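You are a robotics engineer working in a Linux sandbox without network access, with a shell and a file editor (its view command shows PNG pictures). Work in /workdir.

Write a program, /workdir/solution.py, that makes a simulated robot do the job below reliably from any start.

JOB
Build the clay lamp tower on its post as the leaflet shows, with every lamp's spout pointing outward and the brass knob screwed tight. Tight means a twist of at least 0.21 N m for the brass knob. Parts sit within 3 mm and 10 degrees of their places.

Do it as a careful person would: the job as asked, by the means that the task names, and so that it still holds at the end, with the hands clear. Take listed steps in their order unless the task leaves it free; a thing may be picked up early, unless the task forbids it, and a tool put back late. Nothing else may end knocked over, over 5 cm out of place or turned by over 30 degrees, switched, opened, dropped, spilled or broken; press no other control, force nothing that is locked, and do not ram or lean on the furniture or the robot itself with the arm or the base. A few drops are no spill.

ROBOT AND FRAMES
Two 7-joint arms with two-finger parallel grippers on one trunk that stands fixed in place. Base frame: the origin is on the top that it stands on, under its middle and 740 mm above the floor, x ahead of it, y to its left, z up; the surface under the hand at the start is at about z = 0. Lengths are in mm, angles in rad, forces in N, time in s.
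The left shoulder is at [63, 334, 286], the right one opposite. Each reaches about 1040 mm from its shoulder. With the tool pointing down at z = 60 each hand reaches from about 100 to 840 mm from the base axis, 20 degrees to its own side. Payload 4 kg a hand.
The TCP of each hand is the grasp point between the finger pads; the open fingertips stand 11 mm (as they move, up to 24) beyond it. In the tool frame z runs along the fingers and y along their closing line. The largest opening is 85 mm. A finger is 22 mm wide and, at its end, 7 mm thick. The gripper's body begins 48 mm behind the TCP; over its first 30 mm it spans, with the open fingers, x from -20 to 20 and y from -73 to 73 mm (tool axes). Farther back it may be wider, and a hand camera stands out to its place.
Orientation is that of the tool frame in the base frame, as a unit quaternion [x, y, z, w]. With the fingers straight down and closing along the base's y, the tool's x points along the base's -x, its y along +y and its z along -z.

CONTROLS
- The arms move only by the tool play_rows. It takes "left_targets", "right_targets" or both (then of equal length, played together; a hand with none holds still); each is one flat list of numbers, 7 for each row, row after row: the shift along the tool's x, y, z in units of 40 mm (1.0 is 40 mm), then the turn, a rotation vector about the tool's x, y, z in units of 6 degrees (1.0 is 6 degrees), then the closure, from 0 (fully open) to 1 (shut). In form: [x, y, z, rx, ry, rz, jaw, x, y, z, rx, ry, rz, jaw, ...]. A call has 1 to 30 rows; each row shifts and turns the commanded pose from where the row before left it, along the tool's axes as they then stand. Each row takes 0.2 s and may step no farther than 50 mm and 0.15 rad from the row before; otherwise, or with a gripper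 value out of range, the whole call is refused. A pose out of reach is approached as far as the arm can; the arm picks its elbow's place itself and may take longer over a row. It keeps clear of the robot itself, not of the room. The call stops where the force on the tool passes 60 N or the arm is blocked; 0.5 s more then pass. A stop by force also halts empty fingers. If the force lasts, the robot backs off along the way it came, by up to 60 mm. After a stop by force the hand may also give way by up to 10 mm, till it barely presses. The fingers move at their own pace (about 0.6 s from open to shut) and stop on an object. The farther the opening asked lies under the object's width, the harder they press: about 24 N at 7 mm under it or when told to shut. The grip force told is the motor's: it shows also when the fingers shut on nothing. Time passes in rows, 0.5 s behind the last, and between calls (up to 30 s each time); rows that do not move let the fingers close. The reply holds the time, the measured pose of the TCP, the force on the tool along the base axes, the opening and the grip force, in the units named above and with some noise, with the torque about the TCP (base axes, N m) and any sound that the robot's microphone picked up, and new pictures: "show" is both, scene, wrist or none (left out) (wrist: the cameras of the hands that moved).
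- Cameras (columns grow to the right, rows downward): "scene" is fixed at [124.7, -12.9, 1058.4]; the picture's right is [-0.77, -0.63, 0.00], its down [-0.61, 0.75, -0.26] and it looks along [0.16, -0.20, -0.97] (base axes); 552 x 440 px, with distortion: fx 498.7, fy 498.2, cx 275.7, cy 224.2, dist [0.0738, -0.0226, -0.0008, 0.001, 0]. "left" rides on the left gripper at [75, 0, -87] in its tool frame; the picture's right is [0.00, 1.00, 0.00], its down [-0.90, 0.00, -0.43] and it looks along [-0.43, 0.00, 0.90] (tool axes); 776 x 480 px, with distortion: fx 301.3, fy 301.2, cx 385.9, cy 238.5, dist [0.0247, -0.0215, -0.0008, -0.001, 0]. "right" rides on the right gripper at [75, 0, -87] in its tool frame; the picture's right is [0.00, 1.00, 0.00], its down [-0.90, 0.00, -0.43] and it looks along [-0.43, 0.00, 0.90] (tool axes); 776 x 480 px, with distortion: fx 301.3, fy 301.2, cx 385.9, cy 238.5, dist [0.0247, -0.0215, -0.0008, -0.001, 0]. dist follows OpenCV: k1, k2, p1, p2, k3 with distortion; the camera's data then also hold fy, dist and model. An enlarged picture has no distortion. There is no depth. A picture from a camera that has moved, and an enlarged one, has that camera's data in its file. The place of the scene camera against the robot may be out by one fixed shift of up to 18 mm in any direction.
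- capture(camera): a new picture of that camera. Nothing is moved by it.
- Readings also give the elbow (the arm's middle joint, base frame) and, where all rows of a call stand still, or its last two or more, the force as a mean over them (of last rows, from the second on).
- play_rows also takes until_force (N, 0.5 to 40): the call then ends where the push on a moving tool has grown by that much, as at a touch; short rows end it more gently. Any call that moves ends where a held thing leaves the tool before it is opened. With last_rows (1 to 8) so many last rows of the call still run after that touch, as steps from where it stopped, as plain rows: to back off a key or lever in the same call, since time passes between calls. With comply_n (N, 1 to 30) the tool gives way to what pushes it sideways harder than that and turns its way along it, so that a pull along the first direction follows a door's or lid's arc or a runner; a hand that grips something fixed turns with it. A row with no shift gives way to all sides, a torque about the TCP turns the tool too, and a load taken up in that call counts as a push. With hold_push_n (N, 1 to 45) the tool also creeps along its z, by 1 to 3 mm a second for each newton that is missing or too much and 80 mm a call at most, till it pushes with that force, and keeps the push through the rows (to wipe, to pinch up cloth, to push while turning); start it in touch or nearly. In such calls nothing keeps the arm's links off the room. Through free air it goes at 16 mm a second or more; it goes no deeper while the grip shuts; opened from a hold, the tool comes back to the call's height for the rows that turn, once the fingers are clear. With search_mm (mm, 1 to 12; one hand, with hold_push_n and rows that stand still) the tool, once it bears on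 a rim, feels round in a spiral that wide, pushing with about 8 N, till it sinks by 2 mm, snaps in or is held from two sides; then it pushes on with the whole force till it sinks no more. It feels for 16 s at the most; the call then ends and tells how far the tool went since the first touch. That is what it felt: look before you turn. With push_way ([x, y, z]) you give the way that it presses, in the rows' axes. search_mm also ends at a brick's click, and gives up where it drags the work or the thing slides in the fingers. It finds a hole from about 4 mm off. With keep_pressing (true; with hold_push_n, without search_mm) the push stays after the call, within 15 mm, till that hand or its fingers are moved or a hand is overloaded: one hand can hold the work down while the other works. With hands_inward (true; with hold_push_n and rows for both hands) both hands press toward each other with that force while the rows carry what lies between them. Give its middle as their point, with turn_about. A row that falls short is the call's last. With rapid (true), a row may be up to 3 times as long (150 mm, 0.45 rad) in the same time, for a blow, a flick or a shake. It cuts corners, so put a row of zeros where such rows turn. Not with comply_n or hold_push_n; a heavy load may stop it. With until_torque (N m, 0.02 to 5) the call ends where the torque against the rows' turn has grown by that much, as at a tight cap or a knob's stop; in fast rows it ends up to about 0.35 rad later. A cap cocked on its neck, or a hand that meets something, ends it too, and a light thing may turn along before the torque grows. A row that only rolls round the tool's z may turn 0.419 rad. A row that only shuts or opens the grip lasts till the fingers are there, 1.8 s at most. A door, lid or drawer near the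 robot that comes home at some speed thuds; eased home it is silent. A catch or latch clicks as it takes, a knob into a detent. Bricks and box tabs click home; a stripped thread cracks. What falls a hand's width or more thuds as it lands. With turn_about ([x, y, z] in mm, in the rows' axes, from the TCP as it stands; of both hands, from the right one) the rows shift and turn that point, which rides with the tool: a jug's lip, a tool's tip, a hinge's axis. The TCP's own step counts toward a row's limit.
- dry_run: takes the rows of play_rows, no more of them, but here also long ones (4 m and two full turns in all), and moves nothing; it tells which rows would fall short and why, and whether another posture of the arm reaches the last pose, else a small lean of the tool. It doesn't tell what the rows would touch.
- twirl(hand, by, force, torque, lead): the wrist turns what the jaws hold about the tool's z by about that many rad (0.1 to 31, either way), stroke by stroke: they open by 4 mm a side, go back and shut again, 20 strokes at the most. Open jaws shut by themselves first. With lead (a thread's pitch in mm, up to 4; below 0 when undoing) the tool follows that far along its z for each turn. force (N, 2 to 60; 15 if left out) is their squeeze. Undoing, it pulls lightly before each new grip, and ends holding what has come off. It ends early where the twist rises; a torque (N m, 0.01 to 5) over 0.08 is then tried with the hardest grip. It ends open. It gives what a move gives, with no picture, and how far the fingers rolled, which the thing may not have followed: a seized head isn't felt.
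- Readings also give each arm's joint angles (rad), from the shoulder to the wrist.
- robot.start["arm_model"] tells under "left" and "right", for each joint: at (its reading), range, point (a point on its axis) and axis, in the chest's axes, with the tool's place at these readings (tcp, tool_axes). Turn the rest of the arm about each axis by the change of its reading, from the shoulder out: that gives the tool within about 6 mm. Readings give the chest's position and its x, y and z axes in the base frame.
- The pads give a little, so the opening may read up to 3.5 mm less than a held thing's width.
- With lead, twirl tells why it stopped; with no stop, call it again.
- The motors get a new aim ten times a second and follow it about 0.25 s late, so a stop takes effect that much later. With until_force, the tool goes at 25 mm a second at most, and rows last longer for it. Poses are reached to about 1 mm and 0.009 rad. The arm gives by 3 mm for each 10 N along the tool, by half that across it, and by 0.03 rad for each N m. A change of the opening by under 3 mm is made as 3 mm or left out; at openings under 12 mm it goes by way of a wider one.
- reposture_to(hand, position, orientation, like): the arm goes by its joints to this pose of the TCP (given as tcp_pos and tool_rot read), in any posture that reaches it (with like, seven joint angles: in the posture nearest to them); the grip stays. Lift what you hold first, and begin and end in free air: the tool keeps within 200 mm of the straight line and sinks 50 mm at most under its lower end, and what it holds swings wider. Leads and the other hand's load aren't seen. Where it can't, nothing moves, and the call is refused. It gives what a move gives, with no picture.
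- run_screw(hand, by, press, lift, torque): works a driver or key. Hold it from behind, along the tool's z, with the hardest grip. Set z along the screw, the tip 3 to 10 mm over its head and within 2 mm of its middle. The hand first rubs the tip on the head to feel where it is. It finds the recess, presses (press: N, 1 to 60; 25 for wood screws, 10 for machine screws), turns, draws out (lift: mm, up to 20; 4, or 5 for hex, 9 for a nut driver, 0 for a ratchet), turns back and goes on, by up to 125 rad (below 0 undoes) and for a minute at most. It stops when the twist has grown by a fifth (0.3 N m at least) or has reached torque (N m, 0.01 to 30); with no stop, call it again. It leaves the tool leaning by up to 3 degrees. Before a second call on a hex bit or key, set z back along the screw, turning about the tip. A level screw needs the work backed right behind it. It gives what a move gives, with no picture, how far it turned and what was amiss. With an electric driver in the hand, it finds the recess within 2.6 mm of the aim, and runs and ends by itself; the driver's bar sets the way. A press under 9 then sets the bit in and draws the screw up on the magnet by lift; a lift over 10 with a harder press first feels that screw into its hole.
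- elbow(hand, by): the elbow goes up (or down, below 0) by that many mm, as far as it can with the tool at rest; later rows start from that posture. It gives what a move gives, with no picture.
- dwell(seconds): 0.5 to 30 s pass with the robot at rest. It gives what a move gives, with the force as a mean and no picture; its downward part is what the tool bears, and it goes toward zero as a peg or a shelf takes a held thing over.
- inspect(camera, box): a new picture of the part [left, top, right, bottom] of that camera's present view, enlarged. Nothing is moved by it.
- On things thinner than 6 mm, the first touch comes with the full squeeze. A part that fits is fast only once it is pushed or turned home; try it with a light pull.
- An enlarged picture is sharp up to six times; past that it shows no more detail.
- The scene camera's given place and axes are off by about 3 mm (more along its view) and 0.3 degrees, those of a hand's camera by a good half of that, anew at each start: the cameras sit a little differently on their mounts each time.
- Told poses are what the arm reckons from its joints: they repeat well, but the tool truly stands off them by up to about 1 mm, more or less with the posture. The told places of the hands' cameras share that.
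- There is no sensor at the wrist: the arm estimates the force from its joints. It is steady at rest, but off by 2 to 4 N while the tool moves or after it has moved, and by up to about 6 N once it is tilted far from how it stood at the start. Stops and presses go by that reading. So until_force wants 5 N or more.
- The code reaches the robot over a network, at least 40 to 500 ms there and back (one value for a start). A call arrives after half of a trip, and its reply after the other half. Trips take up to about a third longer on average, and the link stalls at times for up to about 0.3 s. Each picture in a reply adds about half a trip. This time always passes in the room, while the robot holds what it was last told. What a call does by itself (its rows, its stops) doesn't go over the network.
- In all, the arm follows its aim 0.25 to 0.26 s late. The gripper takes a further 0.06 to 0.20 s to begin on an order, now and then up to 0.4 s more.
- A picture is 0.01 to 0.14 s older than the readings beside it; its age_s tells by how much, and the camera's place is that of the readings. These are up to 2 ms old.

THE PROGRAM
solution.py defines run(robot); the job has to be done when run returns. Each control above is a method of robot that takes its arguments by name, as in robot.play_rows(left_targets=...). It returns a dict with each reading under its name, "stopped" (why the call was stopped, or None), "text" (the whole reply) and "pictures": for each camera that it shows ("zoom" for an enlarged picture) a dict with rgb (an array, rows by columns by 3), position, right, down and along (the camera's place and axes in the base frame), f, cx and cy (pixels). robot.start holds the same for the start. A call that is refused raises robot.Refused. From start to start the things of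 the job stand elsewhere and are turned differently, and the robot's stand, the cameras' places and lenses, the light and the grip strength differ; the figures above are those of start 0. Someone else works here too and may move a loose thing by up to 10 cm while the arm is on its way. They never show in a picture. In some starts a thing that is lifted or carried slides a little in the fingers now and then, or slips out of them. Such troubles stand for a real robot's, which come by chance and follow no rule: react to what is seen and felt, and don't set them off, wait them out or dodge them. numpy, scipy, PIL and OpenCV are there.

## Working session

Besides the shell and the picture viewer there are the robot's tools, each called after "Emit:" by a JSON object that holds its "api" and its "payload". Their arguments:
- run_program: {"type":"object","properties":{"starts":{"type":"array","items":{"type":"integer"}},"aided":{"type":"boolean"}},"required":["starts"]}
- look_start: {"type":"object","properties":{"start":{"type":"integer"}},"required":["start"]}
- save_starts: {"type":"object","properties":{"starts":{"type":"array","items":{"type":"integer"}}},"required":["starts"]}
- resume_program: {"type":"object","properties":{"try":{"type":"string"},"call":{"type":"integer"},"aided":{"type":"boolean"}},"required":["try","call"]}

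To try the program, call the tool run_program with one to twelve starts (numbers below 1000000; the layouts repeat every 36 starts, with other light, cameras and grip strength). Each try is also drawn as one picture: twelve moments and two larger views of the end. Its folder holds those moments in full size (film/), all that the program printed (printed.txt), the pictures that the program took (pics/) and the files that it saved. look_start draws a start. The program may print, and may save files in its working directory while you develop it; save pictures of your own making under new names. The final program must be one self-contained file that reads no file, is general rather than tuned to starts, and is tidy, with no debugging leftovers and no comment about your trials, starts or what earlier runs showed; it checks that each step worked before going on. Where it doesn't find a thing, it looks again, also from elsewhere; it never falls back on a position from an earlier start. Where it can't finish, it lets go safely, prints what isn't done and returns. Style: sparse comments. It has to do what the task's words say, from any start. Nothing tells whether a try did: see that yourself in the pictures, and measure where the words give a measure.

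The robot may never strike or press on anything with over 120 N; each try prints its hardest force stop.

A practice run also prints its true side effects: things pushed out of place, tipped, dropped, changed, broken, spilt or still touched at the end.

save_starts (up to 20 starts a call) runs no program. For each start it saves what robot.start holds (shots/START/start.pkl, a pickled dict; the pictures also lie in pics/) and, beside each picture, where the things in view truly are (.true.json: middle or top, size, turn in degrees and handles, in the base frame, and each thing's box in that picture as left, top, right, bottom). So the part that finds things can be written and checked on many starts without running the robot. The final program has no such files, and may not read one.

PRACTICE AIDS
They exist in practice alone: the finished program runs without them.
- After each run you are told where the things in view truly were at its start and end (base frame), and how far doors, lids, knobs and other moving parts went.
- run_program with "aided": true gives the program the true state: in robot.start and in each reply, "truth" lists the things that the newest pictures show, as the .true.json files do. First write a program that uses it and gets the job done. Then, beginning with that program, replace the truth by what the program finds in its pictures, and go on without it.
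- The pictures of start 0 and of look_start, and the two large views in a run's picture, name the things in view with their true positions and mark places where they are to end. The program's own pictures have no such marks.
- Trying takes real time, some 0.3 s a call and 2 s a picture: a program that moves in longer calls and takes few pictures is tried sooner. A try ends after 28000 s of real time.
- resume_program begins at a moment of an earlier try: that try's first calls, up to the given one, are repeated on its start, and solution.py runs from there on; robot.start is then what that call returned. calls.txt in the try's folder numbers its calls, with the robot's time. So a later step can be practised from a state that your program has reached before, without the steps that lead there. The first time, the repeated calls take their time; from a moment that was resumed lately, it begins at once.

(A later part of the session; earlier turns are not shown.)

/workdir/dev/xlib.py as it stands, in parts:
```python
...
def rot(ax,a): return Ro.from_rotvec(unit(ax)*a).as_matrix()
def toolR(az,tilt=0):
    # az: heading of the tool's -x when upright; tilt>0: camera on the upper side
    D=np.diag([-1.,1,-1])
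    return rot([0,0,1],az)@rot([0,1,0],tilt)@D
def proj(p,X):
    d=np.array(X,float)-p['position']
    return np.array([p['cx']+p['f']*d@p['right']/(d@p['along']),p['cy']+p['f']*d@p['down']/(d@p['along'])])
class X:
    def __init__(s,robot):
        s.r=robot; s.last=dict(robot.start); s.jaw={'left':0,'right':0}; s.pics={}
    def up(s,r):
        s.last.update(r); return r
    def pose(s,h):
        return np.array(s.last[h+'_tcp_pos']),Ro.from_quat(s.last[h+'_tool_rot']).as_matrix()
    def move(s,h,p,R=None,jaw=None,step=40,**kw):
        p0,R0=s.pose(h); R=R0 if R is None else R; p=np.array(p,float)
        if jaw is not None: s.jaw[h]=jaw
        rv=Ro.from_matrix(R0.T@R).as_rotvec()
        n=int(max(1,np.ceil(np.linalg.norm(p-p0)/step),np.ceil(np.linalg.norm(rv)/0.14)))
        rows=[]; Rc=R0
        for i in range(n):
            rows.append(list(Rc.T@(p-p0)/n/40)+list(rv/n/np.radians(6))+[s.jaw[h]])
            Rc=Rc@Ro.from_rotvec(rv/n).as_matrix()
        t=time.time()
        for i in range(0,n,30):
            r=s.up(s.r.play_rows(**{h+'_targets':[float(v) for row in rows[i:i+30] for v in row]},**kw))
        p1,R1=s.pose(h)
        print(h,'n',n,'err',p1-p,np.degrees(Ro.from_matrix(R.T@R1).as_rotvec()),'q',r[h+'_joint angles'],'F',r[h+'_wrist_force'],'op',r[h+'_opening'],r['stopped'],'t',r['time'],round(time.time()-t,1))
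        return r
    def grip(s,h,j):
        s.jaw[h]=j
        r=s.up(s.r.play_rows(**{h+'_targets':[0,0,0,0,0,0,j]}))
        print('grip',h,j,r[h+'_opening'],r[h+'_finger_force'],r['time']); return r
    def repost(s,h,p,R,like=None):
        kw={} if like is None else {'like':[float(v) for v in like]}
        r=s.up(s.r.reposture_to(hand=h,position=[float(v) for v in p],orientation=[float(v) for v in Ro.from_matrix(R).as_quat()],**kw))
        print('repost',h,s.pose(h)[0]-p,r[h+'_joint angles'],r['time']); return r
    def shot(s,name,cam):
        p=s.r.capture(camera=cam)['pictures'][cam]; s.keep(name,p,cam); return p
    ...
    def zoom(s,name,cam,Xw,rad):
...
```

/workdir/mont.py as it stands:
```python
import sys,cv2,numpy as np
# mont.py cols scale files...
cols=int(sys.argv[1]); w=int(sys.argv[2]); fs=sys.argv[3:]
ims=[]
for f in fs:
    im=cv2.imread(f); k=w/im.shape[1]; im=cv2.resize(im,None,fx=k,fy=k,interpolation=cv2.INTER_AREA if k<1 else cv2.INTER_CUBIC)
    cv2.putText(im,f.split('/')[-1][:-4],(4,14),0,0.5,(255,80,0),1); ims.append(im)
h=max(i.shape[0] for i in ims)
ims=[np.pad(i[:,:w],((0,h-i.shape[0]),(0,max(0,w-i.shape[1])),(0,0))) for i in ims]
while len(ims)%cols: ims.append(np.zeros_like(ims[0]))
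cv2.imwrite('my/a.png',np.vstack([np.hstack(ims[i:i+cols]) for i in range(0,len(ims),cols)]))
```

View /workdir/my/a.png

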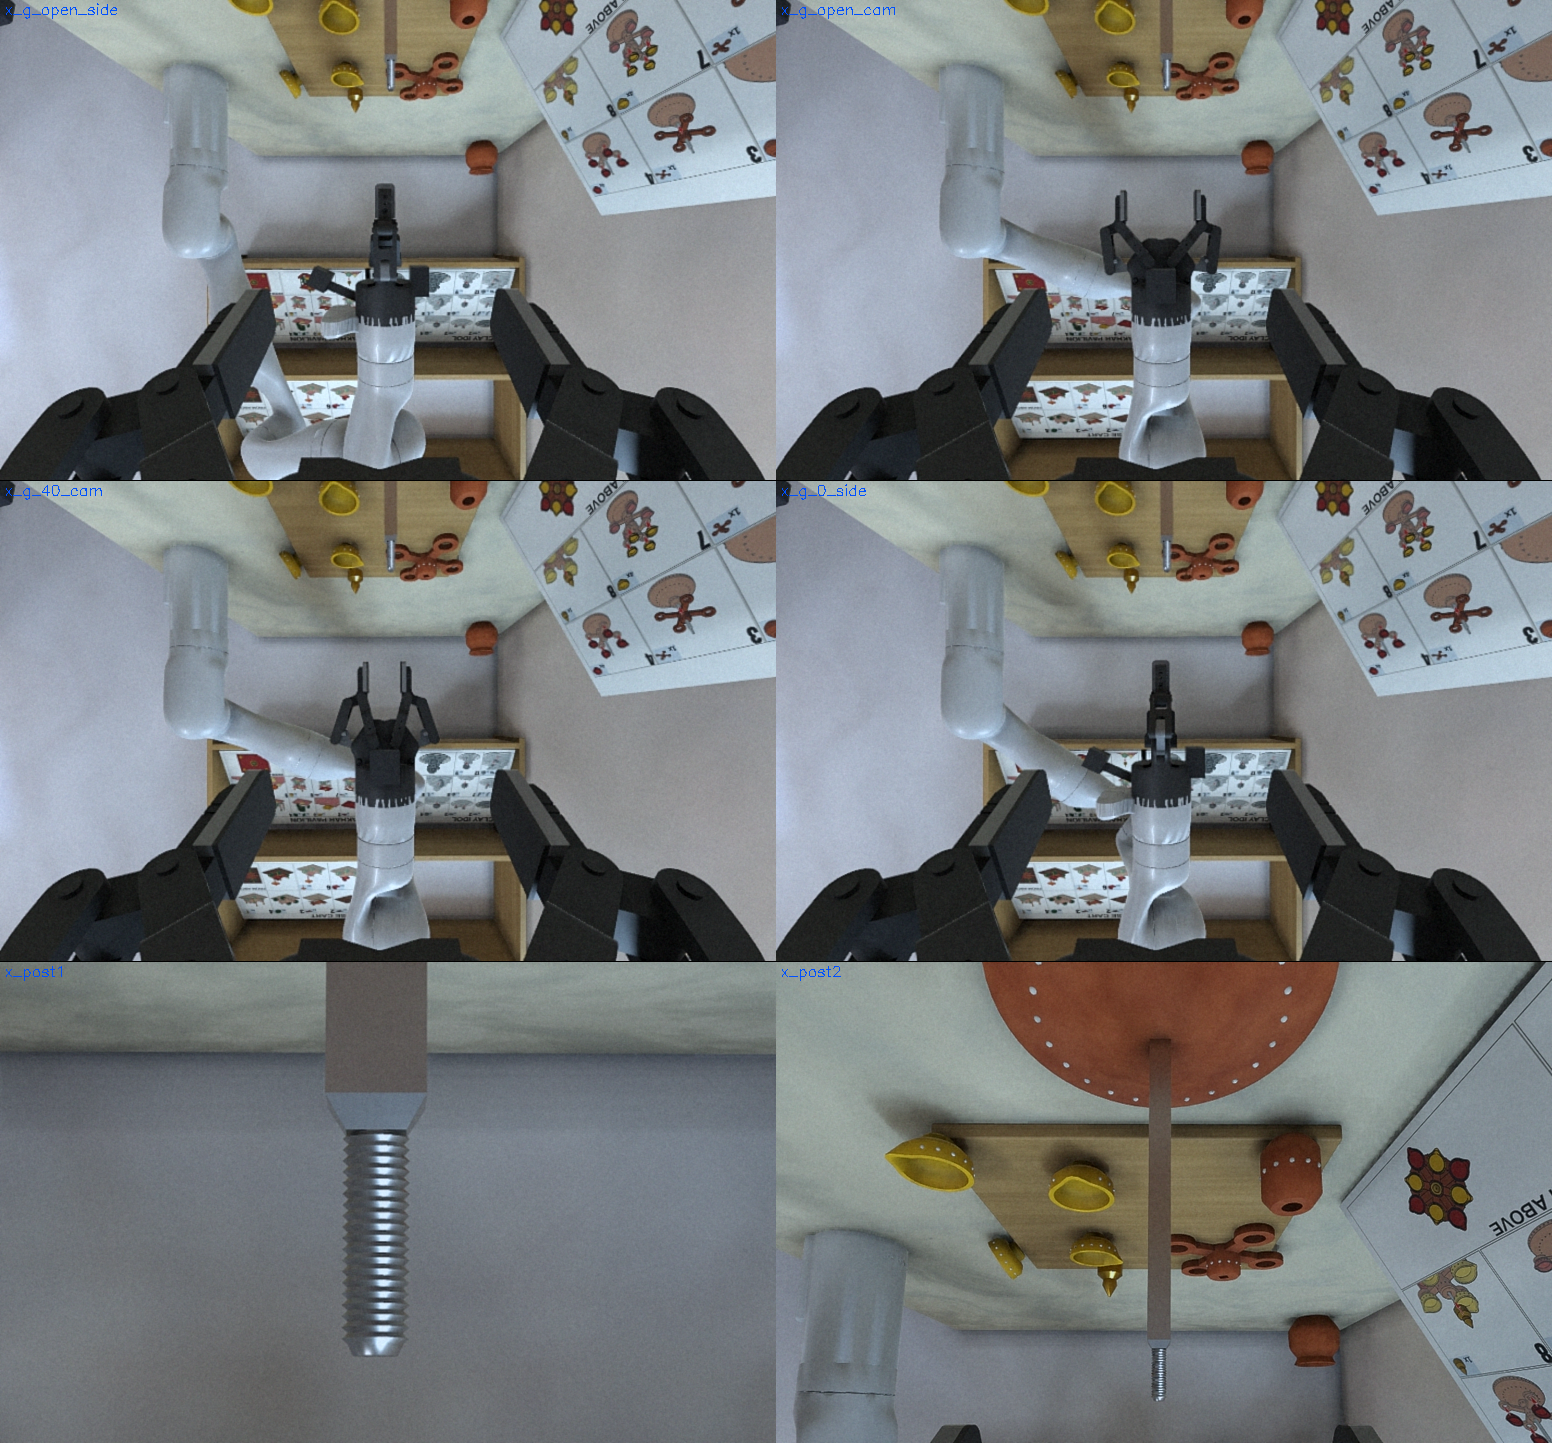

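```bash
cd /workdir; cat > rect.py <<'E'
import pickle,cv2,numpy as np
from scipy.spatial.transform import Rotation as Ro
def project(p,X):
    d=X-p['position']; z=d@p['along']; x=d@p['right']/z; y=d@p['down']/z
    if 'dist' in p:
        k1,k2,p1,p2,k3=p['dist']; r=x*x+y*y; g=1+k1*r+k2*r*r
        x,y=x*g+2*p1*x*y+p2*(r+2*x*x), y*g+p1*(r+2*y*y)+2*p2*x*y
    return p['cx']+p['f']*x,p['cy']+p.get('fy',p['f'])*y
def rect(p,O,U,V,ur,vr,k,grid=10,gain=1.0):
    us=np.arange(ur[0],ur[1],1/k); vs=np.arange(vr[1],vr[0],-1/k)
    X=np.array(O,float)+us[None,:,None]*np.array(U,float)+vs[:,None,None]*np.array(V,float)
    a,b=project(p,X)
    im=cv2.remap(p['rgb'][:,:,::-1].copy(),a.astype('f4'),b.astype('f4'),cv2.INTER_CUBIC)
    im=(255*(im/255.)**(1/gain)).astype('u1'); ov=im.copy()
    for u in range(int(np.ceil(ur[0]/grid))*grid,int(ur[1])+1,grid):
        x=int(round((u-ur[0])*k)); cv2.line(ov,(x,0),(x,im.shape[0]),(0,255,0),1); cv2.putText(im,str(u),(x+1,10),0,0.33,(255,255,0),1);cv2.putText(ov,str(u),(x+1,10),0,0.33,(255,255,0),1)
    for v in range(int(np.ceil(vr[0]/grid))*grid,int(vr[1])+1,grid):
        y=int(round((vr[1]-v)*k)); cv2.line(ov,(0,y),(im.shape[1],y),(0,255,0),1); cv2.putText(im,str(v),(1,y-1),0,0.33,(255,255,0),1);cv2.putText(ov,str(v),(1,y-1),0,0.33,(255,255,0),1)
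    return cv2.addWeighted(im,0.75,ov,0.25,0)
def load(run,n): return pickle.load(open(f'runs/{run}/x_{n}.pkl','rb'))
def tool(p,h): return np.array(p['state'][h+'_tcp_pos']),Ro.from_quat(p['state'][h+'_tool_rot']).as_matrix()
def hs(ims):
    h=max(i.shape[0] for i in ims); return np.hstack([np.pad(i,((0,h-i.shape[0]),(0,4),(0,0))) for i in ims])
def vs(ims):
    w=max(i.shape[1] for i in ims); return np.vstack([np.pad(i,((0,4),(0,w-i.shape[1]),(0,0))) for i in ims])
E
python3 -c "
from rect import *
o=[]
for n,ax in (('g_open_side',0),('g_open_cam',1),('g_40_cam',1)):
    p=load('005_start35',n); P,R=tool(p,'right')
    o.append(rect(p,P,R[:,ax],-R[:,2],(-80,110) if ax==0 else (-85,85),(-30,260),2.4,10,1.8))
p=load('005_start35','post1'); print(p['position'])
o.append(rect(p,[405,12,0],[1,0,0],[0,0,1],(-8,8),(163,196),20,1,1.2))
cv2.imwrite('my/a.png',hs(o))
"
```

```text
[404.6 199.2 203. ]
```

View /workdir/my/a.png

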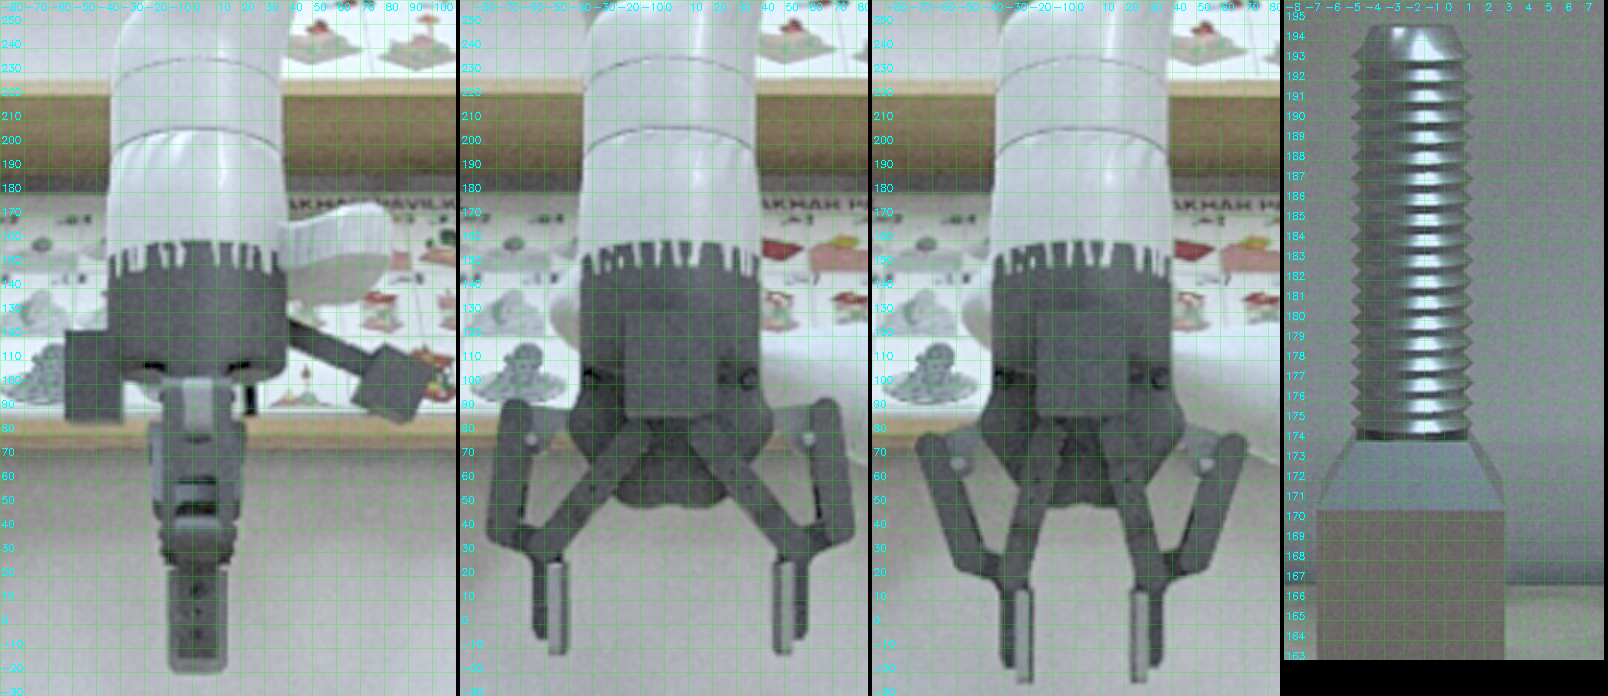

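```bash
cd /workdir; python3 - <<'E'
s=open('dev/xlib.py').read()
s=s.replace("""    D=np.diag([-1.,1,-1])
    return rot([0,0,1],az)@rot([0,1,0],tilt)@D""","""    return rot([0,0,1],az)@rot([0,1,0],-tilt)@np.diag([1.,-1,-1])""")
open('dev/xlib.py','w').write(s)
E
cat > dev/e2.py <<'E'
def run(robot):
    x=X(robot); T=robot.start['truth']
    D=np.radians
    x.move('left',[400,150,380])
    x.repost('left',[400,70,335],toolR(D(-90),D(-64.5)+D(0))@np.eye(3) if 0 else toolR(D(90),D(-64.5)))
    x.repost('right',[400,-200,300],toolR(D(0)))
    H=np.array([400,-110,290.])
    def show(n,P,az,w,zt,off,rad):
        P=np.array(P,float)
        x.move('right',[P[0],P[1],260],toolR(az),jaw=1-(w+25)/85)
        x.move('right',[P[0],P[1],90])
        x.zoom(n+'_top','right',[P[0],P[1],25],rad)
        x.move('right',[P[0],P[1],zt],step=25)
        x.grip('right',1-(w-8)/85)
        x.zoom(n+'_held','right',[P[0],P[1],25],rad)
        x.move('right',[P[0],P[1],280])
        x.move('right',H,toolR(D(0)))
        C=H-[0,0,off]
        x.zoom(n+'_a','left',C,rad)
        x.move('right',H,toolR(D(90)))
        x.zoom(n+'_b','left',C,rad)
        x.move('right',H,toolR(D(90),D(65)))
        p,R=x.pose('right')
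        x.zoom(n+'_c','left',p+R[:,2]*off,rad)
        x.move('right',H,toolR(D(90)))
        x.move('right',[P[0],P[1],280],toolR(az))
        x.move('right',[P[0],P[1],zt+15])
        x.move('right',[P[0],P[1],zt+.5],step=6)
        x.grip('right',1-(w+25)/85)
        x.move('right',[P[0],P[1],260])
    sp=D(-177-90)
    show('lamp',[346-4*np.cos(sp),-132-4*np.sin(sp)],sp,48,45,20,30)
    show('tall',[493,-106],D(60),40,60,25,30)
    show('knob',[343,-355],D(0),30,38,8,28)
    show('narrow',[473,-307],D(20),36,48,20,62)
E
cat dev/xlib.py dev/e2.py > solution.py
```

```text
(no output)
```

Emit:
{"api": "run_program", "payload": {"starts": [35], "aided": true}}

```text
start 35: the program ran to its end; ended at 150 s after 79 calls; force stops 0; side effects: none; picture: runs/006_start35/film.png
truly, at the start (base frame, mm): lamp tower foot middle [405.0, 12.0, 97.0], turned -90.0 degrees; short bead middle [552.0, 97.0, 20.0], turned 48.0 degrees; wide tier middle [433.0, 295.0, 28.0], turned -45.0 degrees; red oil lamp middle [289.0, 159.0, 25.0], turned -75.0 degrees; red oil lamp middle [241.0, 415.0, 13.0], turned -164.0 degrees; red oil lamp middle [288.0, 320.0, 25.0], turned -60.0 degrees; red oil lamp middle [379.0, 156.0, 25.0], turned -100.0 degrees; tall bead middle [493.0, -106.0, 35.0], turned 102.0 degrees; narrow tier middle [473.0, -307.0, 28.0], turned -160.0 degrees; yellow oil lamp middle [250.0, -100.0, 25.0], turned -140.0 degrees; yellow oil lamp middle [340.0, -271.0, 25.0], turned 65.0 degrees; yellow oil lamp middle [236.0, -315.0, 16.0], turned -51.0 degrees; yellow oil lamp middle [346.0, -132.0, 25.0], turned -177.0 degrees; brass knob middle [343.0, -355.0, 33.0], turned 90.0 degrees; narrow tier board middle [388.0, -240.0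, 6.0], turned -90.0 degrees; wide tier board middle [388.0, 260.0, 6.0], turned -90.0 degrees
truly, at the end (base frame, mm): lamp tower foot middle [405.0, 12.0, 97.0], turned -90.0 degrees; short bead middle [552.0, 97.0, 20.0], turned 48.0 degrees; wide tier middle [433.0, 295.0, 28.0], turned -45.0 degrees; red oil lamp middle [289.0, 159.0, 25.0], turned -75.0 degrees; red oil lamp middle [241.0, 415.0, 13.0], turned -164.0 degrees; red oil lamp middle [288.0, 320.0, 25.0], turned -60.0 degrees; red oil lamp middle [379.0, 156.0, 25.0], turned -100.0 degrees; tall bead middle [493.0, -107.0, 35.0], turned 102.0 degrees; narrow tier middle [473.0, -307.0, 28.0], turned -168.0 degrees; yellow oil lamp middle [251.0, -100.0, 25.0], turned -140.0 degrees; yellow oil lamp middle [340.0, -271.0, 25.0], turned 65.0 degrees; yellow oil lamp middle [236.0, -315.0, 16.0], turned -50.0 degrees; yellow oil lamp middle [345.0, -132.0, 25.0], turned -171.0 degrees; brass knob middle [380.0, -295.0, 33.0], turned 84.0 degrees; narrow tier board middle [388.0, -240.0, 6.0], turned -90.0 degrees; leaflet middle [666.0, -6.0, 133.0], turned -91.0 degrees
] op 21.6 None t 107.3 2.1
right n 12 err [-0.4 -0.5  1.1] [ 0.11 -0.23  0.23] q [0.394, -0.035, 0.478, 1.979, 0.016, 1.197, 0.073] F [0.3, 0.7, 0.8] op 21.6 None t 110.5 2.7
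right n 6 err [ 0.7 -0.9  0.7] [-0.23  0.   -0.23] q [0.154, 0.473, 0.323, 2.37, -0.426, 0.353, 0.538] F [-0.1, 0.5, 0.0] op 21.6 None t 113.1 2.3
right n 3 err [ 0.5  0.  -0.5] [ 0.   -0.    0.11] q [0.11, 0.52, 0.264, 2.382, -0.466, 0.288, 0.567] F [-0.8, 0.8, -0.6] op 21.6 None t 114.5 1.0
grip right 0.3529411764705882 54.8 0.0 115.8
right n 6 err [-0.2 -0.8  0.1] [-0.11  0.11  0.  ] q [0.431, -0.012, 0.524, 2.032, 0.01, 1.121, 0.086] F [0.7, 0.5, -1.8] op 54.8 None t 117.8 1.4
right n 4 err [ 0.2  1.1 -0.4] [ 0.36 -0.05 -0.15] q [0.419, 0.312, 0.49, 1.674, -0.161, 1.197, 0.464] F [-2.1, -0.5, -1.4] op 61.6 None t 119.5 1.6
right n 5 err [-0.2 -1.  -0.7] [0. 0. 0.] q [0.309, 0.562, 0.372, 1.936, -0.314, 0.703, 0.604] F [0.1, -0.6, -0.3] op 61.6 None t 121.4 1.5
right n 2 err [ 0.4 -0.4  0.4] [0. 0. 0.] q [0.297, 0.649, 0.356, 1.963, -0.394, 0.599, 0.675] F [-0.9, 0.2, -1.6] op 61.6 None t 122.9 1.5
grip right 0.6705882352941177 36.8 29.1 124.2
right n 6 err [-0.1 -0.7  1.1] [ 0.32  0.17 -0.  ] q [0.412, 0.29, 0.483, 1.628, -0.143, 1.26, 0.45] F [-0.4, 0.4, -2.6] op 36.8 None t 126.8 3.4
right n 6 err [-0.1  0.7 -1.1] [-0.34 -0.11  0.  ] q [0.904, 0.262, 0.428, 1.632, -0.108, 1.276, -0.457] F [0.6, -1.1, -2.1] op 36.8 None t 128.7 2.2
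right n 12 err [ 0.6 -0.8  0.1] [-0.08  0.08  0.16] q [0.674, 0.248, 0.136, 1.627, -0.037, 1.267, 1.037] F [-0.4, -1.1, -1.6] op 36.8 None t 132.4 4.8
right n 9 err [-0.9 -0.1 -0.6] [ 0.25 -0.07  0.06] q [-0.017, 0.391, 0.209, 2.128, -1.192, 1.4, 2.531] F [0.1, -0.7, -3.9] op 36.8 None t 136.1 5.7
right n 9 err [0.1 1.1 0.9] [-0.   -0.16  0.16] q [0.674, 0.251, 0.129, 1.62, -0.031, 1.274, 1.028] F [-0.1, -1.0, -2.2] op 36.4 None t 139.0 4.5
right n 9 err [-0.5 -1.3 -1.3] [ 0.15  0.49 -0.15] q [0.414, 0.284, 0.487, 1.642, -0.147, 1.243, 0.452] F [-0.8, 0.8, -1.6] op 36.4 None t 141.6 4.8
right n 6 err [ 0.2  0.4 -0.2] [ 0.04 -0.23  0.  ] q [0.302, 0.614, 0.36, 1.962, -0.365, 0.623, 0.648] F [0.4, -0.3, -1.3] op 36.4 None t 144.3 5.6
right n 3 err [-0.1  0.8  3.8] [0. 0. 0.] q [0.291, 0.635, 0.344, 1.969, -0.377, 0.593, 0.658] F [-1.6, -0.9, 7.5] op 36.4 None t 145.6 2.4
grip right 0.2823529411764706 60.8 0.1 147.4
right n 6 err [-0.5 -0.4 -4.6] [0. 0. 0.] q [0.391, 0.305, 0.456, 1.691, -0.148, 1.173, 0.456] F [-0.7, -0.5, -1.6] op 60.8 None t 150.1 2.4
```

```bash
cd /workdir; R=runs/006_start35; grep -E "grip|repost" $R/printed.txt; python3 mont.py 5 400 $(for n in lamp tall knob narrow; do for s in top held a b c; do echo $R/x_${n}_$s.png; done; done)
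```

```text
repost left [ 0.3 -0.3  0.3] [-0.119, 0.284, -0.077, 2.065, -1.194, 1.279, -0.836] 11.7
repost right [0.2 0.1 0. ] [0.696, 0.15, 0.393, 1.728, -0.061, 1.276, -0.286] 20.6
grip right 0.5294117647058824 47.6 33.6 28.9
grip right 0.14117647058823535 73.6 0.0 50.4
grip right 0.6235294117647059 40.0 33.9 60.2
grip right 0.23529411764705888 65.6 0.0 81.2
grip right 0.7411764705882353 21.6 0.0 91.6
grip right 0.3529411764705882 54.8 0.0 115.8
grip right 0.6705882352941177 36.8 29.1 124.2
grip right 0.2823529411764706 60.8 0.1 147.4
```

View /workdir/my/a.png

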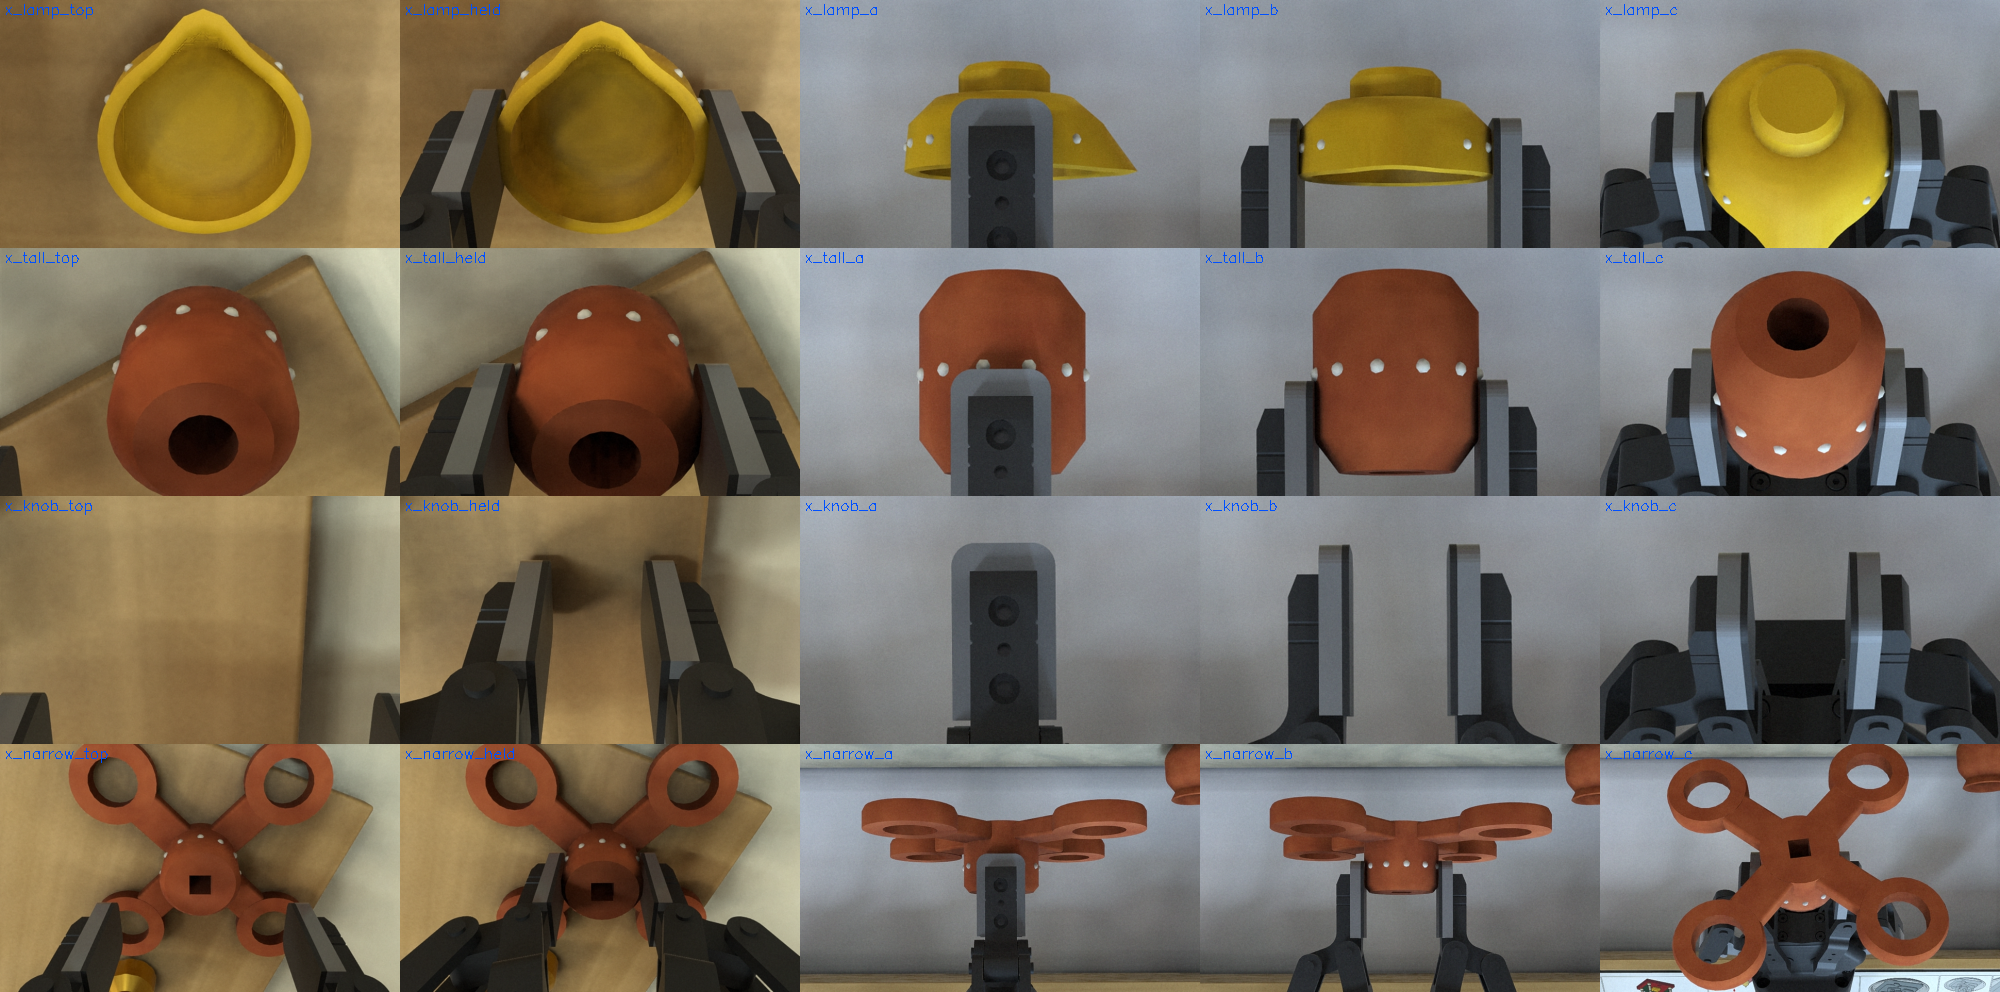

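```bash
cd /workdir; python3 -c "
from rect import *
o=[]
for n,ax,ur,vr,k,g in (('lamp_a',0,(-28,38),(-36,0),11,2),('lamp_b',1,(-34,34),(-36,0),11,2),('tall_a',0,(-24,24),(-52,2),9,2),('narrow_a',0,(-24,24),(-42,2),9,2)):
    p=load('006_start35',n); P,R=tool(p,'right'); print(n,p['position']-P)
    o.append(rect(p,P,R[:,ax],-R[:,2],ur,vr,k,g,1.3))
p=load('006_start35','lamp_top');P,R=tool(p,'right')
o.append(rect(p,[P[0],P[1],37],-R[:,1],R[:,0],(-28,28),(-28,36),8,2,1.2))
p=load('006_start35','narrow_top');P,R=tool(p,'right')
a=rect(p,[P[0],P[1],22],-R[:,1],R[:,0],(-66,66),(-30,66),6,5,1.2)
b=rect(p,[P[0],P[1],44],-R[:,1],R[:,0],(-22,22),(-22,22),11,2,1.6)
cv2.imwrite('my/a.png',vs([hs(o[:2]),hs(o[2:]),hs([a,b])]))
"
```

```text
lamp_a [ -0.8 289.7  16.6]
lamp_b [  1.2 291.6  15.5]
tall_a [-2.000e-01  2.905e+02  1.570e+01]
narrow_a [  0.4 290.2  16.9]
```

View /workdir/my/a.png

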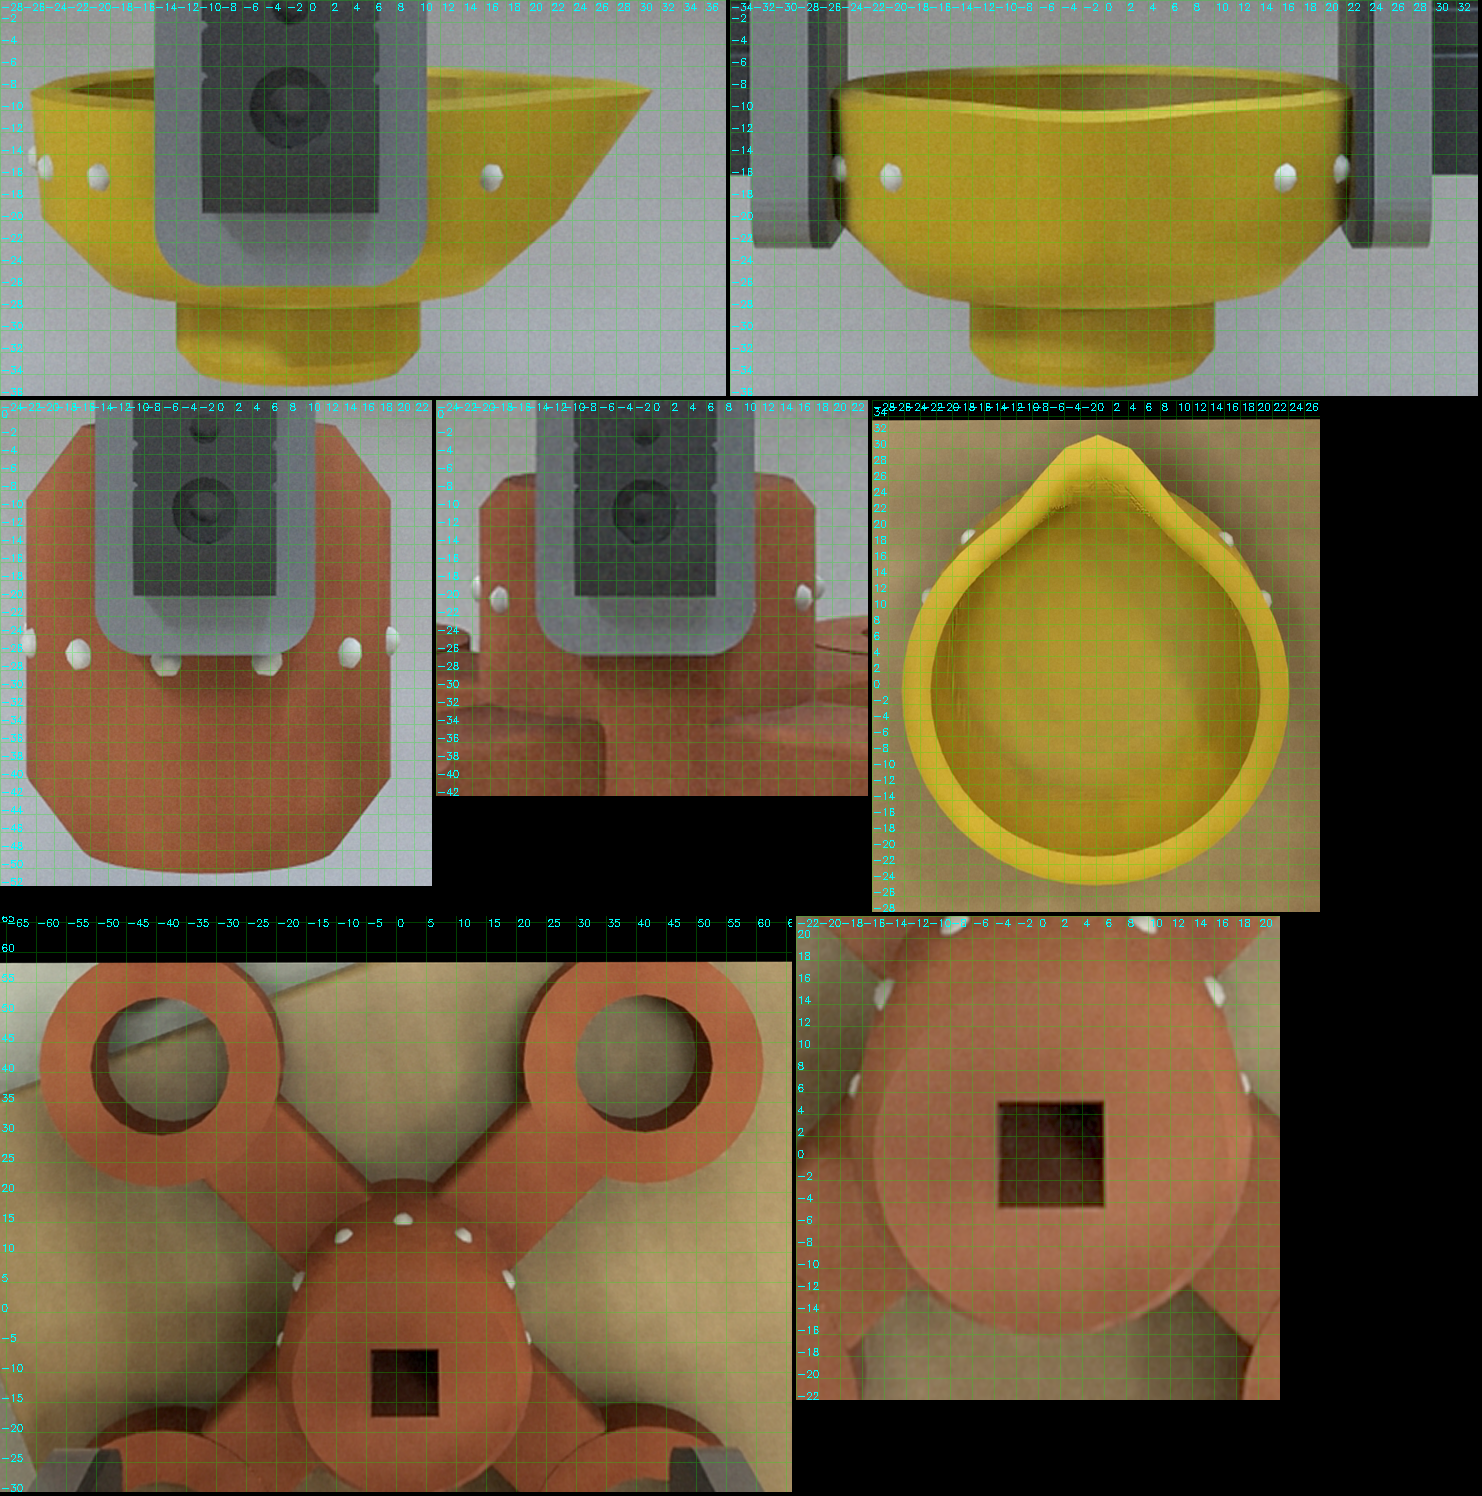

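```bash
cd /workdir; python3 - <<'E'
s=open('dev/xlib.py').read()
s=s.replace("s.pics={}\n","s.pics={}; s.cmd={h:s.pose(h) for h in s.jaw}; s.log=[]\n")
s=s.replace("p0,R0=s.pose(h); R=R0","p0,R0=s.cmd[h]; q0=s.last[h+'_joint angles']; R=R0")
s=s.replace("        p1,R1=s.pose(h)\n","        p1,R1=s.pose(h); s.cmd[h]=(p1,R1) if r['stopped'] else (p,R); s.log.append((h,q0,p0,R0,p,R,n,r[h+'_joint angles'])); pickle.dump(s.log,open('log.pkl','wb'))\n")
s=s.replace("        print('repost',h,s.pose(h)[0]-p,","        s.cmd[h]=(np.array(p,float),R); print('repost',h,s.pose(h)[0]-p,")
s=s.replace("'t',r['time'],round(time.time()-t,1))","'t',r['time'])")
open('dev/xlib.py','w').write(s)
E
cat > dev/e3.py <<'E'
def run(robot):
    x=X(robot); T={t['name']:t for t in robot.start['truth']}
    D=np.radians
    F=np.array(T['lamp tower foot']['centre']); K=np.array(T['brass knob']['centre'])
    x.move('left',[450,0,380])
    x.move('right',[400,-450,340])
    x.repost('left',[F[0],F[1]+200,300],toolR(D(90),D(-55)))
    x.repost('right',[380,-480,300],toolR(D(-30)))
    x.move('left',[F[0],F[1]+140,95],toolR(D(90),D(-50)))
    x.shot('foot_w','left')
    x.zoom('foot','left',[F[0],F[1],25],50)
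    x.zoom('short','left',T['short bead']['centre'],28)
    x.move('left',[F[0],F[1]+200,300],toolR(D(90),D(-64.5)))
    x.move('right',[K[0],K[1],140],toolR(D(-30)),jaw=1-50/85)
    r=robot.capture(camera='right'); K=np.array([t for t in r['truth'] if t['name']=='brass knob'][0]['centre']); print(K)
    x.move('right',[K[0],K[1],90])
    x.zoom('knob_top','right',K,28)
    x.move('right',[K[0],K[1],37],step=20)
    x.grip('right',1-22/85)
    x.zoom('knob_held','right',K,28)
    x.move('right',[K[0],K[1],270])
    H=np.array([F[0],F[1],275.])
    x.move('right',H,toolR(D(90)))
    x.zoom('knob_b','left',H-[0,0,5],28)
    x.move('right',H,toolR(D(90),D(60)))
    p,R=x.pose('right'); x.zoom('knob_c','left',p+R[:,2]*15,22)
    x.move('right',H,toolR(D(90)))
    H[2]=193+25+6
    x.move('right',H)
    for i in range(5): x.move('right',H+[0.3*(i+1),0,0])
    for i in range(5): x.move('right',H+[0.3*(4-i),0,0])
    x.move('left',[F[0],F[1]+160,235],toolR(D(90),D(-64.5)))
    x.zoom('k0','left',[F[0],F[1],200],28)
    r=x.move('right',H-[0,0,14],step=2,until_force=6); print(r['text'])
    x.zoom('k1','left',[F[0],F[1],200],28)
    for i in range(6):
        r=x.up(robot.twirl(hand='right',by=31,force=15,torque=0.3,lead=1.0)); print(r['text'][:1500])
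        x.zoom('k%d'%(i+2),'left',[F[0],F[1],200],28)
        if r['stopped']: break
E
cat dev/xlib.py dev/e3.py > solution.py
```

```text
(no output)
```

Emit:
{"api": "run_program", "payload": {"starts": [3], "aided": true}}

```text
start 3: the program ran to its end; ended at 233 s after 43 calls; force stops 0; side effects: none; picture: runs/007_start3/film.png
truly, at the start (base frame, mm): lamp tower foot middle [386.0, -172.0, 97.0], turned -91.0 degrees; short bead middle [480.0, -43.0, 26.0], turned -91.0 degrees; wide tier middle [427.0, 98.0, 28.0], turned -46.0 degrees; red oil lamp middle [282.0, -37.0, 25.0], turned -76.0 degrees; red oil lamp middle [278.0, 46.0, 25.0], turned -111.0 degrees; red oil lamp middle [282.0, 124.0, 25.0], turned -61.0 degrees; red oil lamp middle [372.0, -41.0, 25.0], turned -101.0 degrees; tall bead middle [508.0, -357.0, 35.0], turned -87.0 degrees; narrow tier middle [433.0, -475.0, 28.0], turned -90.0 degrees; yellow oil lamp middle [290.0, -310.0, 25.0], turned 11.0 degrees; yellow oil lamp middle [269.0, -405.0, 25.0], turned -69.0 degrees; yellow oil lamp middle [288.0, -504.0, 25.0], turned -60.0 degrees; yellow oil lamp middle [377.0, -313.0, 25.0], turned 124.0 degrees; brass knob middle [343.0, -555.0, 33.0], turned 90.0 degrees; narrow tier board middle [388.0, -440.0, 6.0], turned -90.0 degrees; leaflet middle [682.0, -252.0, 133.0], turned -90.0 degrees
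truly, at the end (base frame, mm): lamp tower foot middle [385.0, -172.0, 97.0], turned -91.0 degrees; short bead middle [480.0, -43.0, 26.0], turned -91.0 degrees; wide tier middle [427.0, 98.0, 28.0], turned -46.0 degrees; red oil lamp middle [282.0, -37.0, 25.0], turned -76.0 degrees; red oil lamp middle [278.0, 46.0, 25.0], turned -111.0 degrees; red oil lamp middle [282.0, 124.0, 25.0], turned -61.0 degrees; red oil lamp middle [372.0, -41.0, 25.0], turned -101.0 degrees; tall bead middle [508.0, -357.0, 35.0], turned -87.0 degrees; narrow tier middle [433.0, -475.0, 28.0], turned -90.0 degrees; yellow oil lamp middle [290.0, -310.0, 25.0], turned 11.0 degrees; yellow oil lamp middle [269.0, -405.0, 25.0], turned -69.0 degrees; yellow oil lamp middle [288.0, -504.0, 25.0], turned -60.0 degrees; yellow oil lamp middle [377.0, -313.0, 25.0], turned 124.0 degrees; brass knob middle [385.0, -172.0, 199.0], turned -147.0 degrees; wide tier board middle [381.0, 63.0, 6.0], turned -91.0 degrees; leaflet middle [682.0, -252.0, 133.0], turned -90.0 degrees
: [386.0, -11.6, 235.2]
left_tool_rot: [0.597, 0.599, -0.377, 0.378]
left_wrist_force: [0.7, -1.7, 2.2]
left_mean force: [0.69, -1.51, 2.36]
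left_torque: [0.21, 0.15, -0.04]
left_opening: 85.1
left_finger_force: 0.1
left_joint angles: [0.068, 0.511, -0.155, 2.211, -1.527, 1.016, -0.476]
left_elbow: [265.2, 321.1, 653.0]
right_tcp_pos: [385.3, -172.2, 205.9]
right_tool_rot: [-0.42, 0.907, 0.0, 0.001]
right_wrist_force: [-0.8, -0.1, -1.5]
right_mean force: [-0.78, 0.0, -1.54]
right_torque: [-0.16, -0.09, 0.1]
right_opening: 44.8
right_finger_force: 0.1
right_joint angles: [0.609, 0.243, 0.197, 1.936, -0.056, 0.965, -2.66]
right_elbow: [147.0, -276.2, 694.0]
chest position: [0.0, -0.0, 285.7]
chest axes: [[1.0, 0.0, 0.0], [0.0, 1.0, 0.0], [0.0, 0.0, 1.0]]
fingers rolled: 16.406
strokes: 6
time: 179.3
left_tcp_pos: [386.1, -11.6, 235.2]
left_tool_rot: [0.598, 0.598, -0.377, 0.377]
left_wrist_force: [0.7, -1.4, 2.6]
left_mean force: [0.65, -1.46, 2.37]
left_torque: [0.22, 0.16, -0.04]
left_opening: 85.1
left_finger_force: 0.1
left_joint angles: [0.068, 0.511, -0.155, 2.211, -1.527, 1.016, -0.476]
left_elbow: [265.2, 321.1, 653.0]
right_tcp_pos: [385.0, -172.6, 204.4]
right_tool_rot: [-0.342, 0.94, -0.001, -0.006]
right_wrist_force: [0.8, -0.6, -1.9]
right_mean force: [0.69, -0.4, -1.83]
right_torque: [-0.14, 0.1, 0.02]
right_opening: 44.8
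right_finger_force: 0.1
right_joint angles: [0.681, 0.257, 0.288, 1.929, -0.086, 0.979, -2.796]
right_elbow: [147.8, -266.1, 692.0]
chest position: [0.0, -0.0, 285.7]
chest axes: [[1.0, 0.0, 0.0], [0.0, 1.0, 0.0], [0.0, 0.0, 1.0]]
fingers rolled: 12.741
strokes: 5
time: 232.6
left_tcp_pos: [386.1, -11.6, 235.2]
left_tool_rot: [0.597, 0.599, -0.377, 0.378]
left_wrist_force: [0.8, -1.5, 2.2]
left_mean force: [0.7, -1.42, 2.41]
left_torque: [0.19, 0.15, -0.04]
left_opening: 85.1
left_finger_force: 0.1
left_joint angles: [0.068, 0.511, -0.155, 2.211, -1.527, 1.016, -0.476]
left_elbow: [265.2, 321.1, 653.0]
right_tcp_pos: [385.9, -172.1, 203.3]
right_tool_rot: [0.963, -0.27, -0.004, 0.0]
right_wrist_force: [1.2, -0.8, -1.4]
right_mean force: [1.2, -0.79, -1.26]
right_torque: [0.04, 0.28, 0.23]
right_opening: 44.8
right_finger_force: 0.0
right_joint angles: [0.417, 0.257, -0.03, 1.925, 0.002, 0.967, -0.995]
right_elbow: [160.1, -292.0, 693.0]
chest position: [0.0, -0.0, 285.7]
chest axes: [[1.0, 0.0, 0.0], [0.0, 1.0, 0.0], [0.0, 0.0, 1.0]]
fingers rolled: 8.308
strokes: 5
stopped: the twist at the wrist rose to the torque asked for
```

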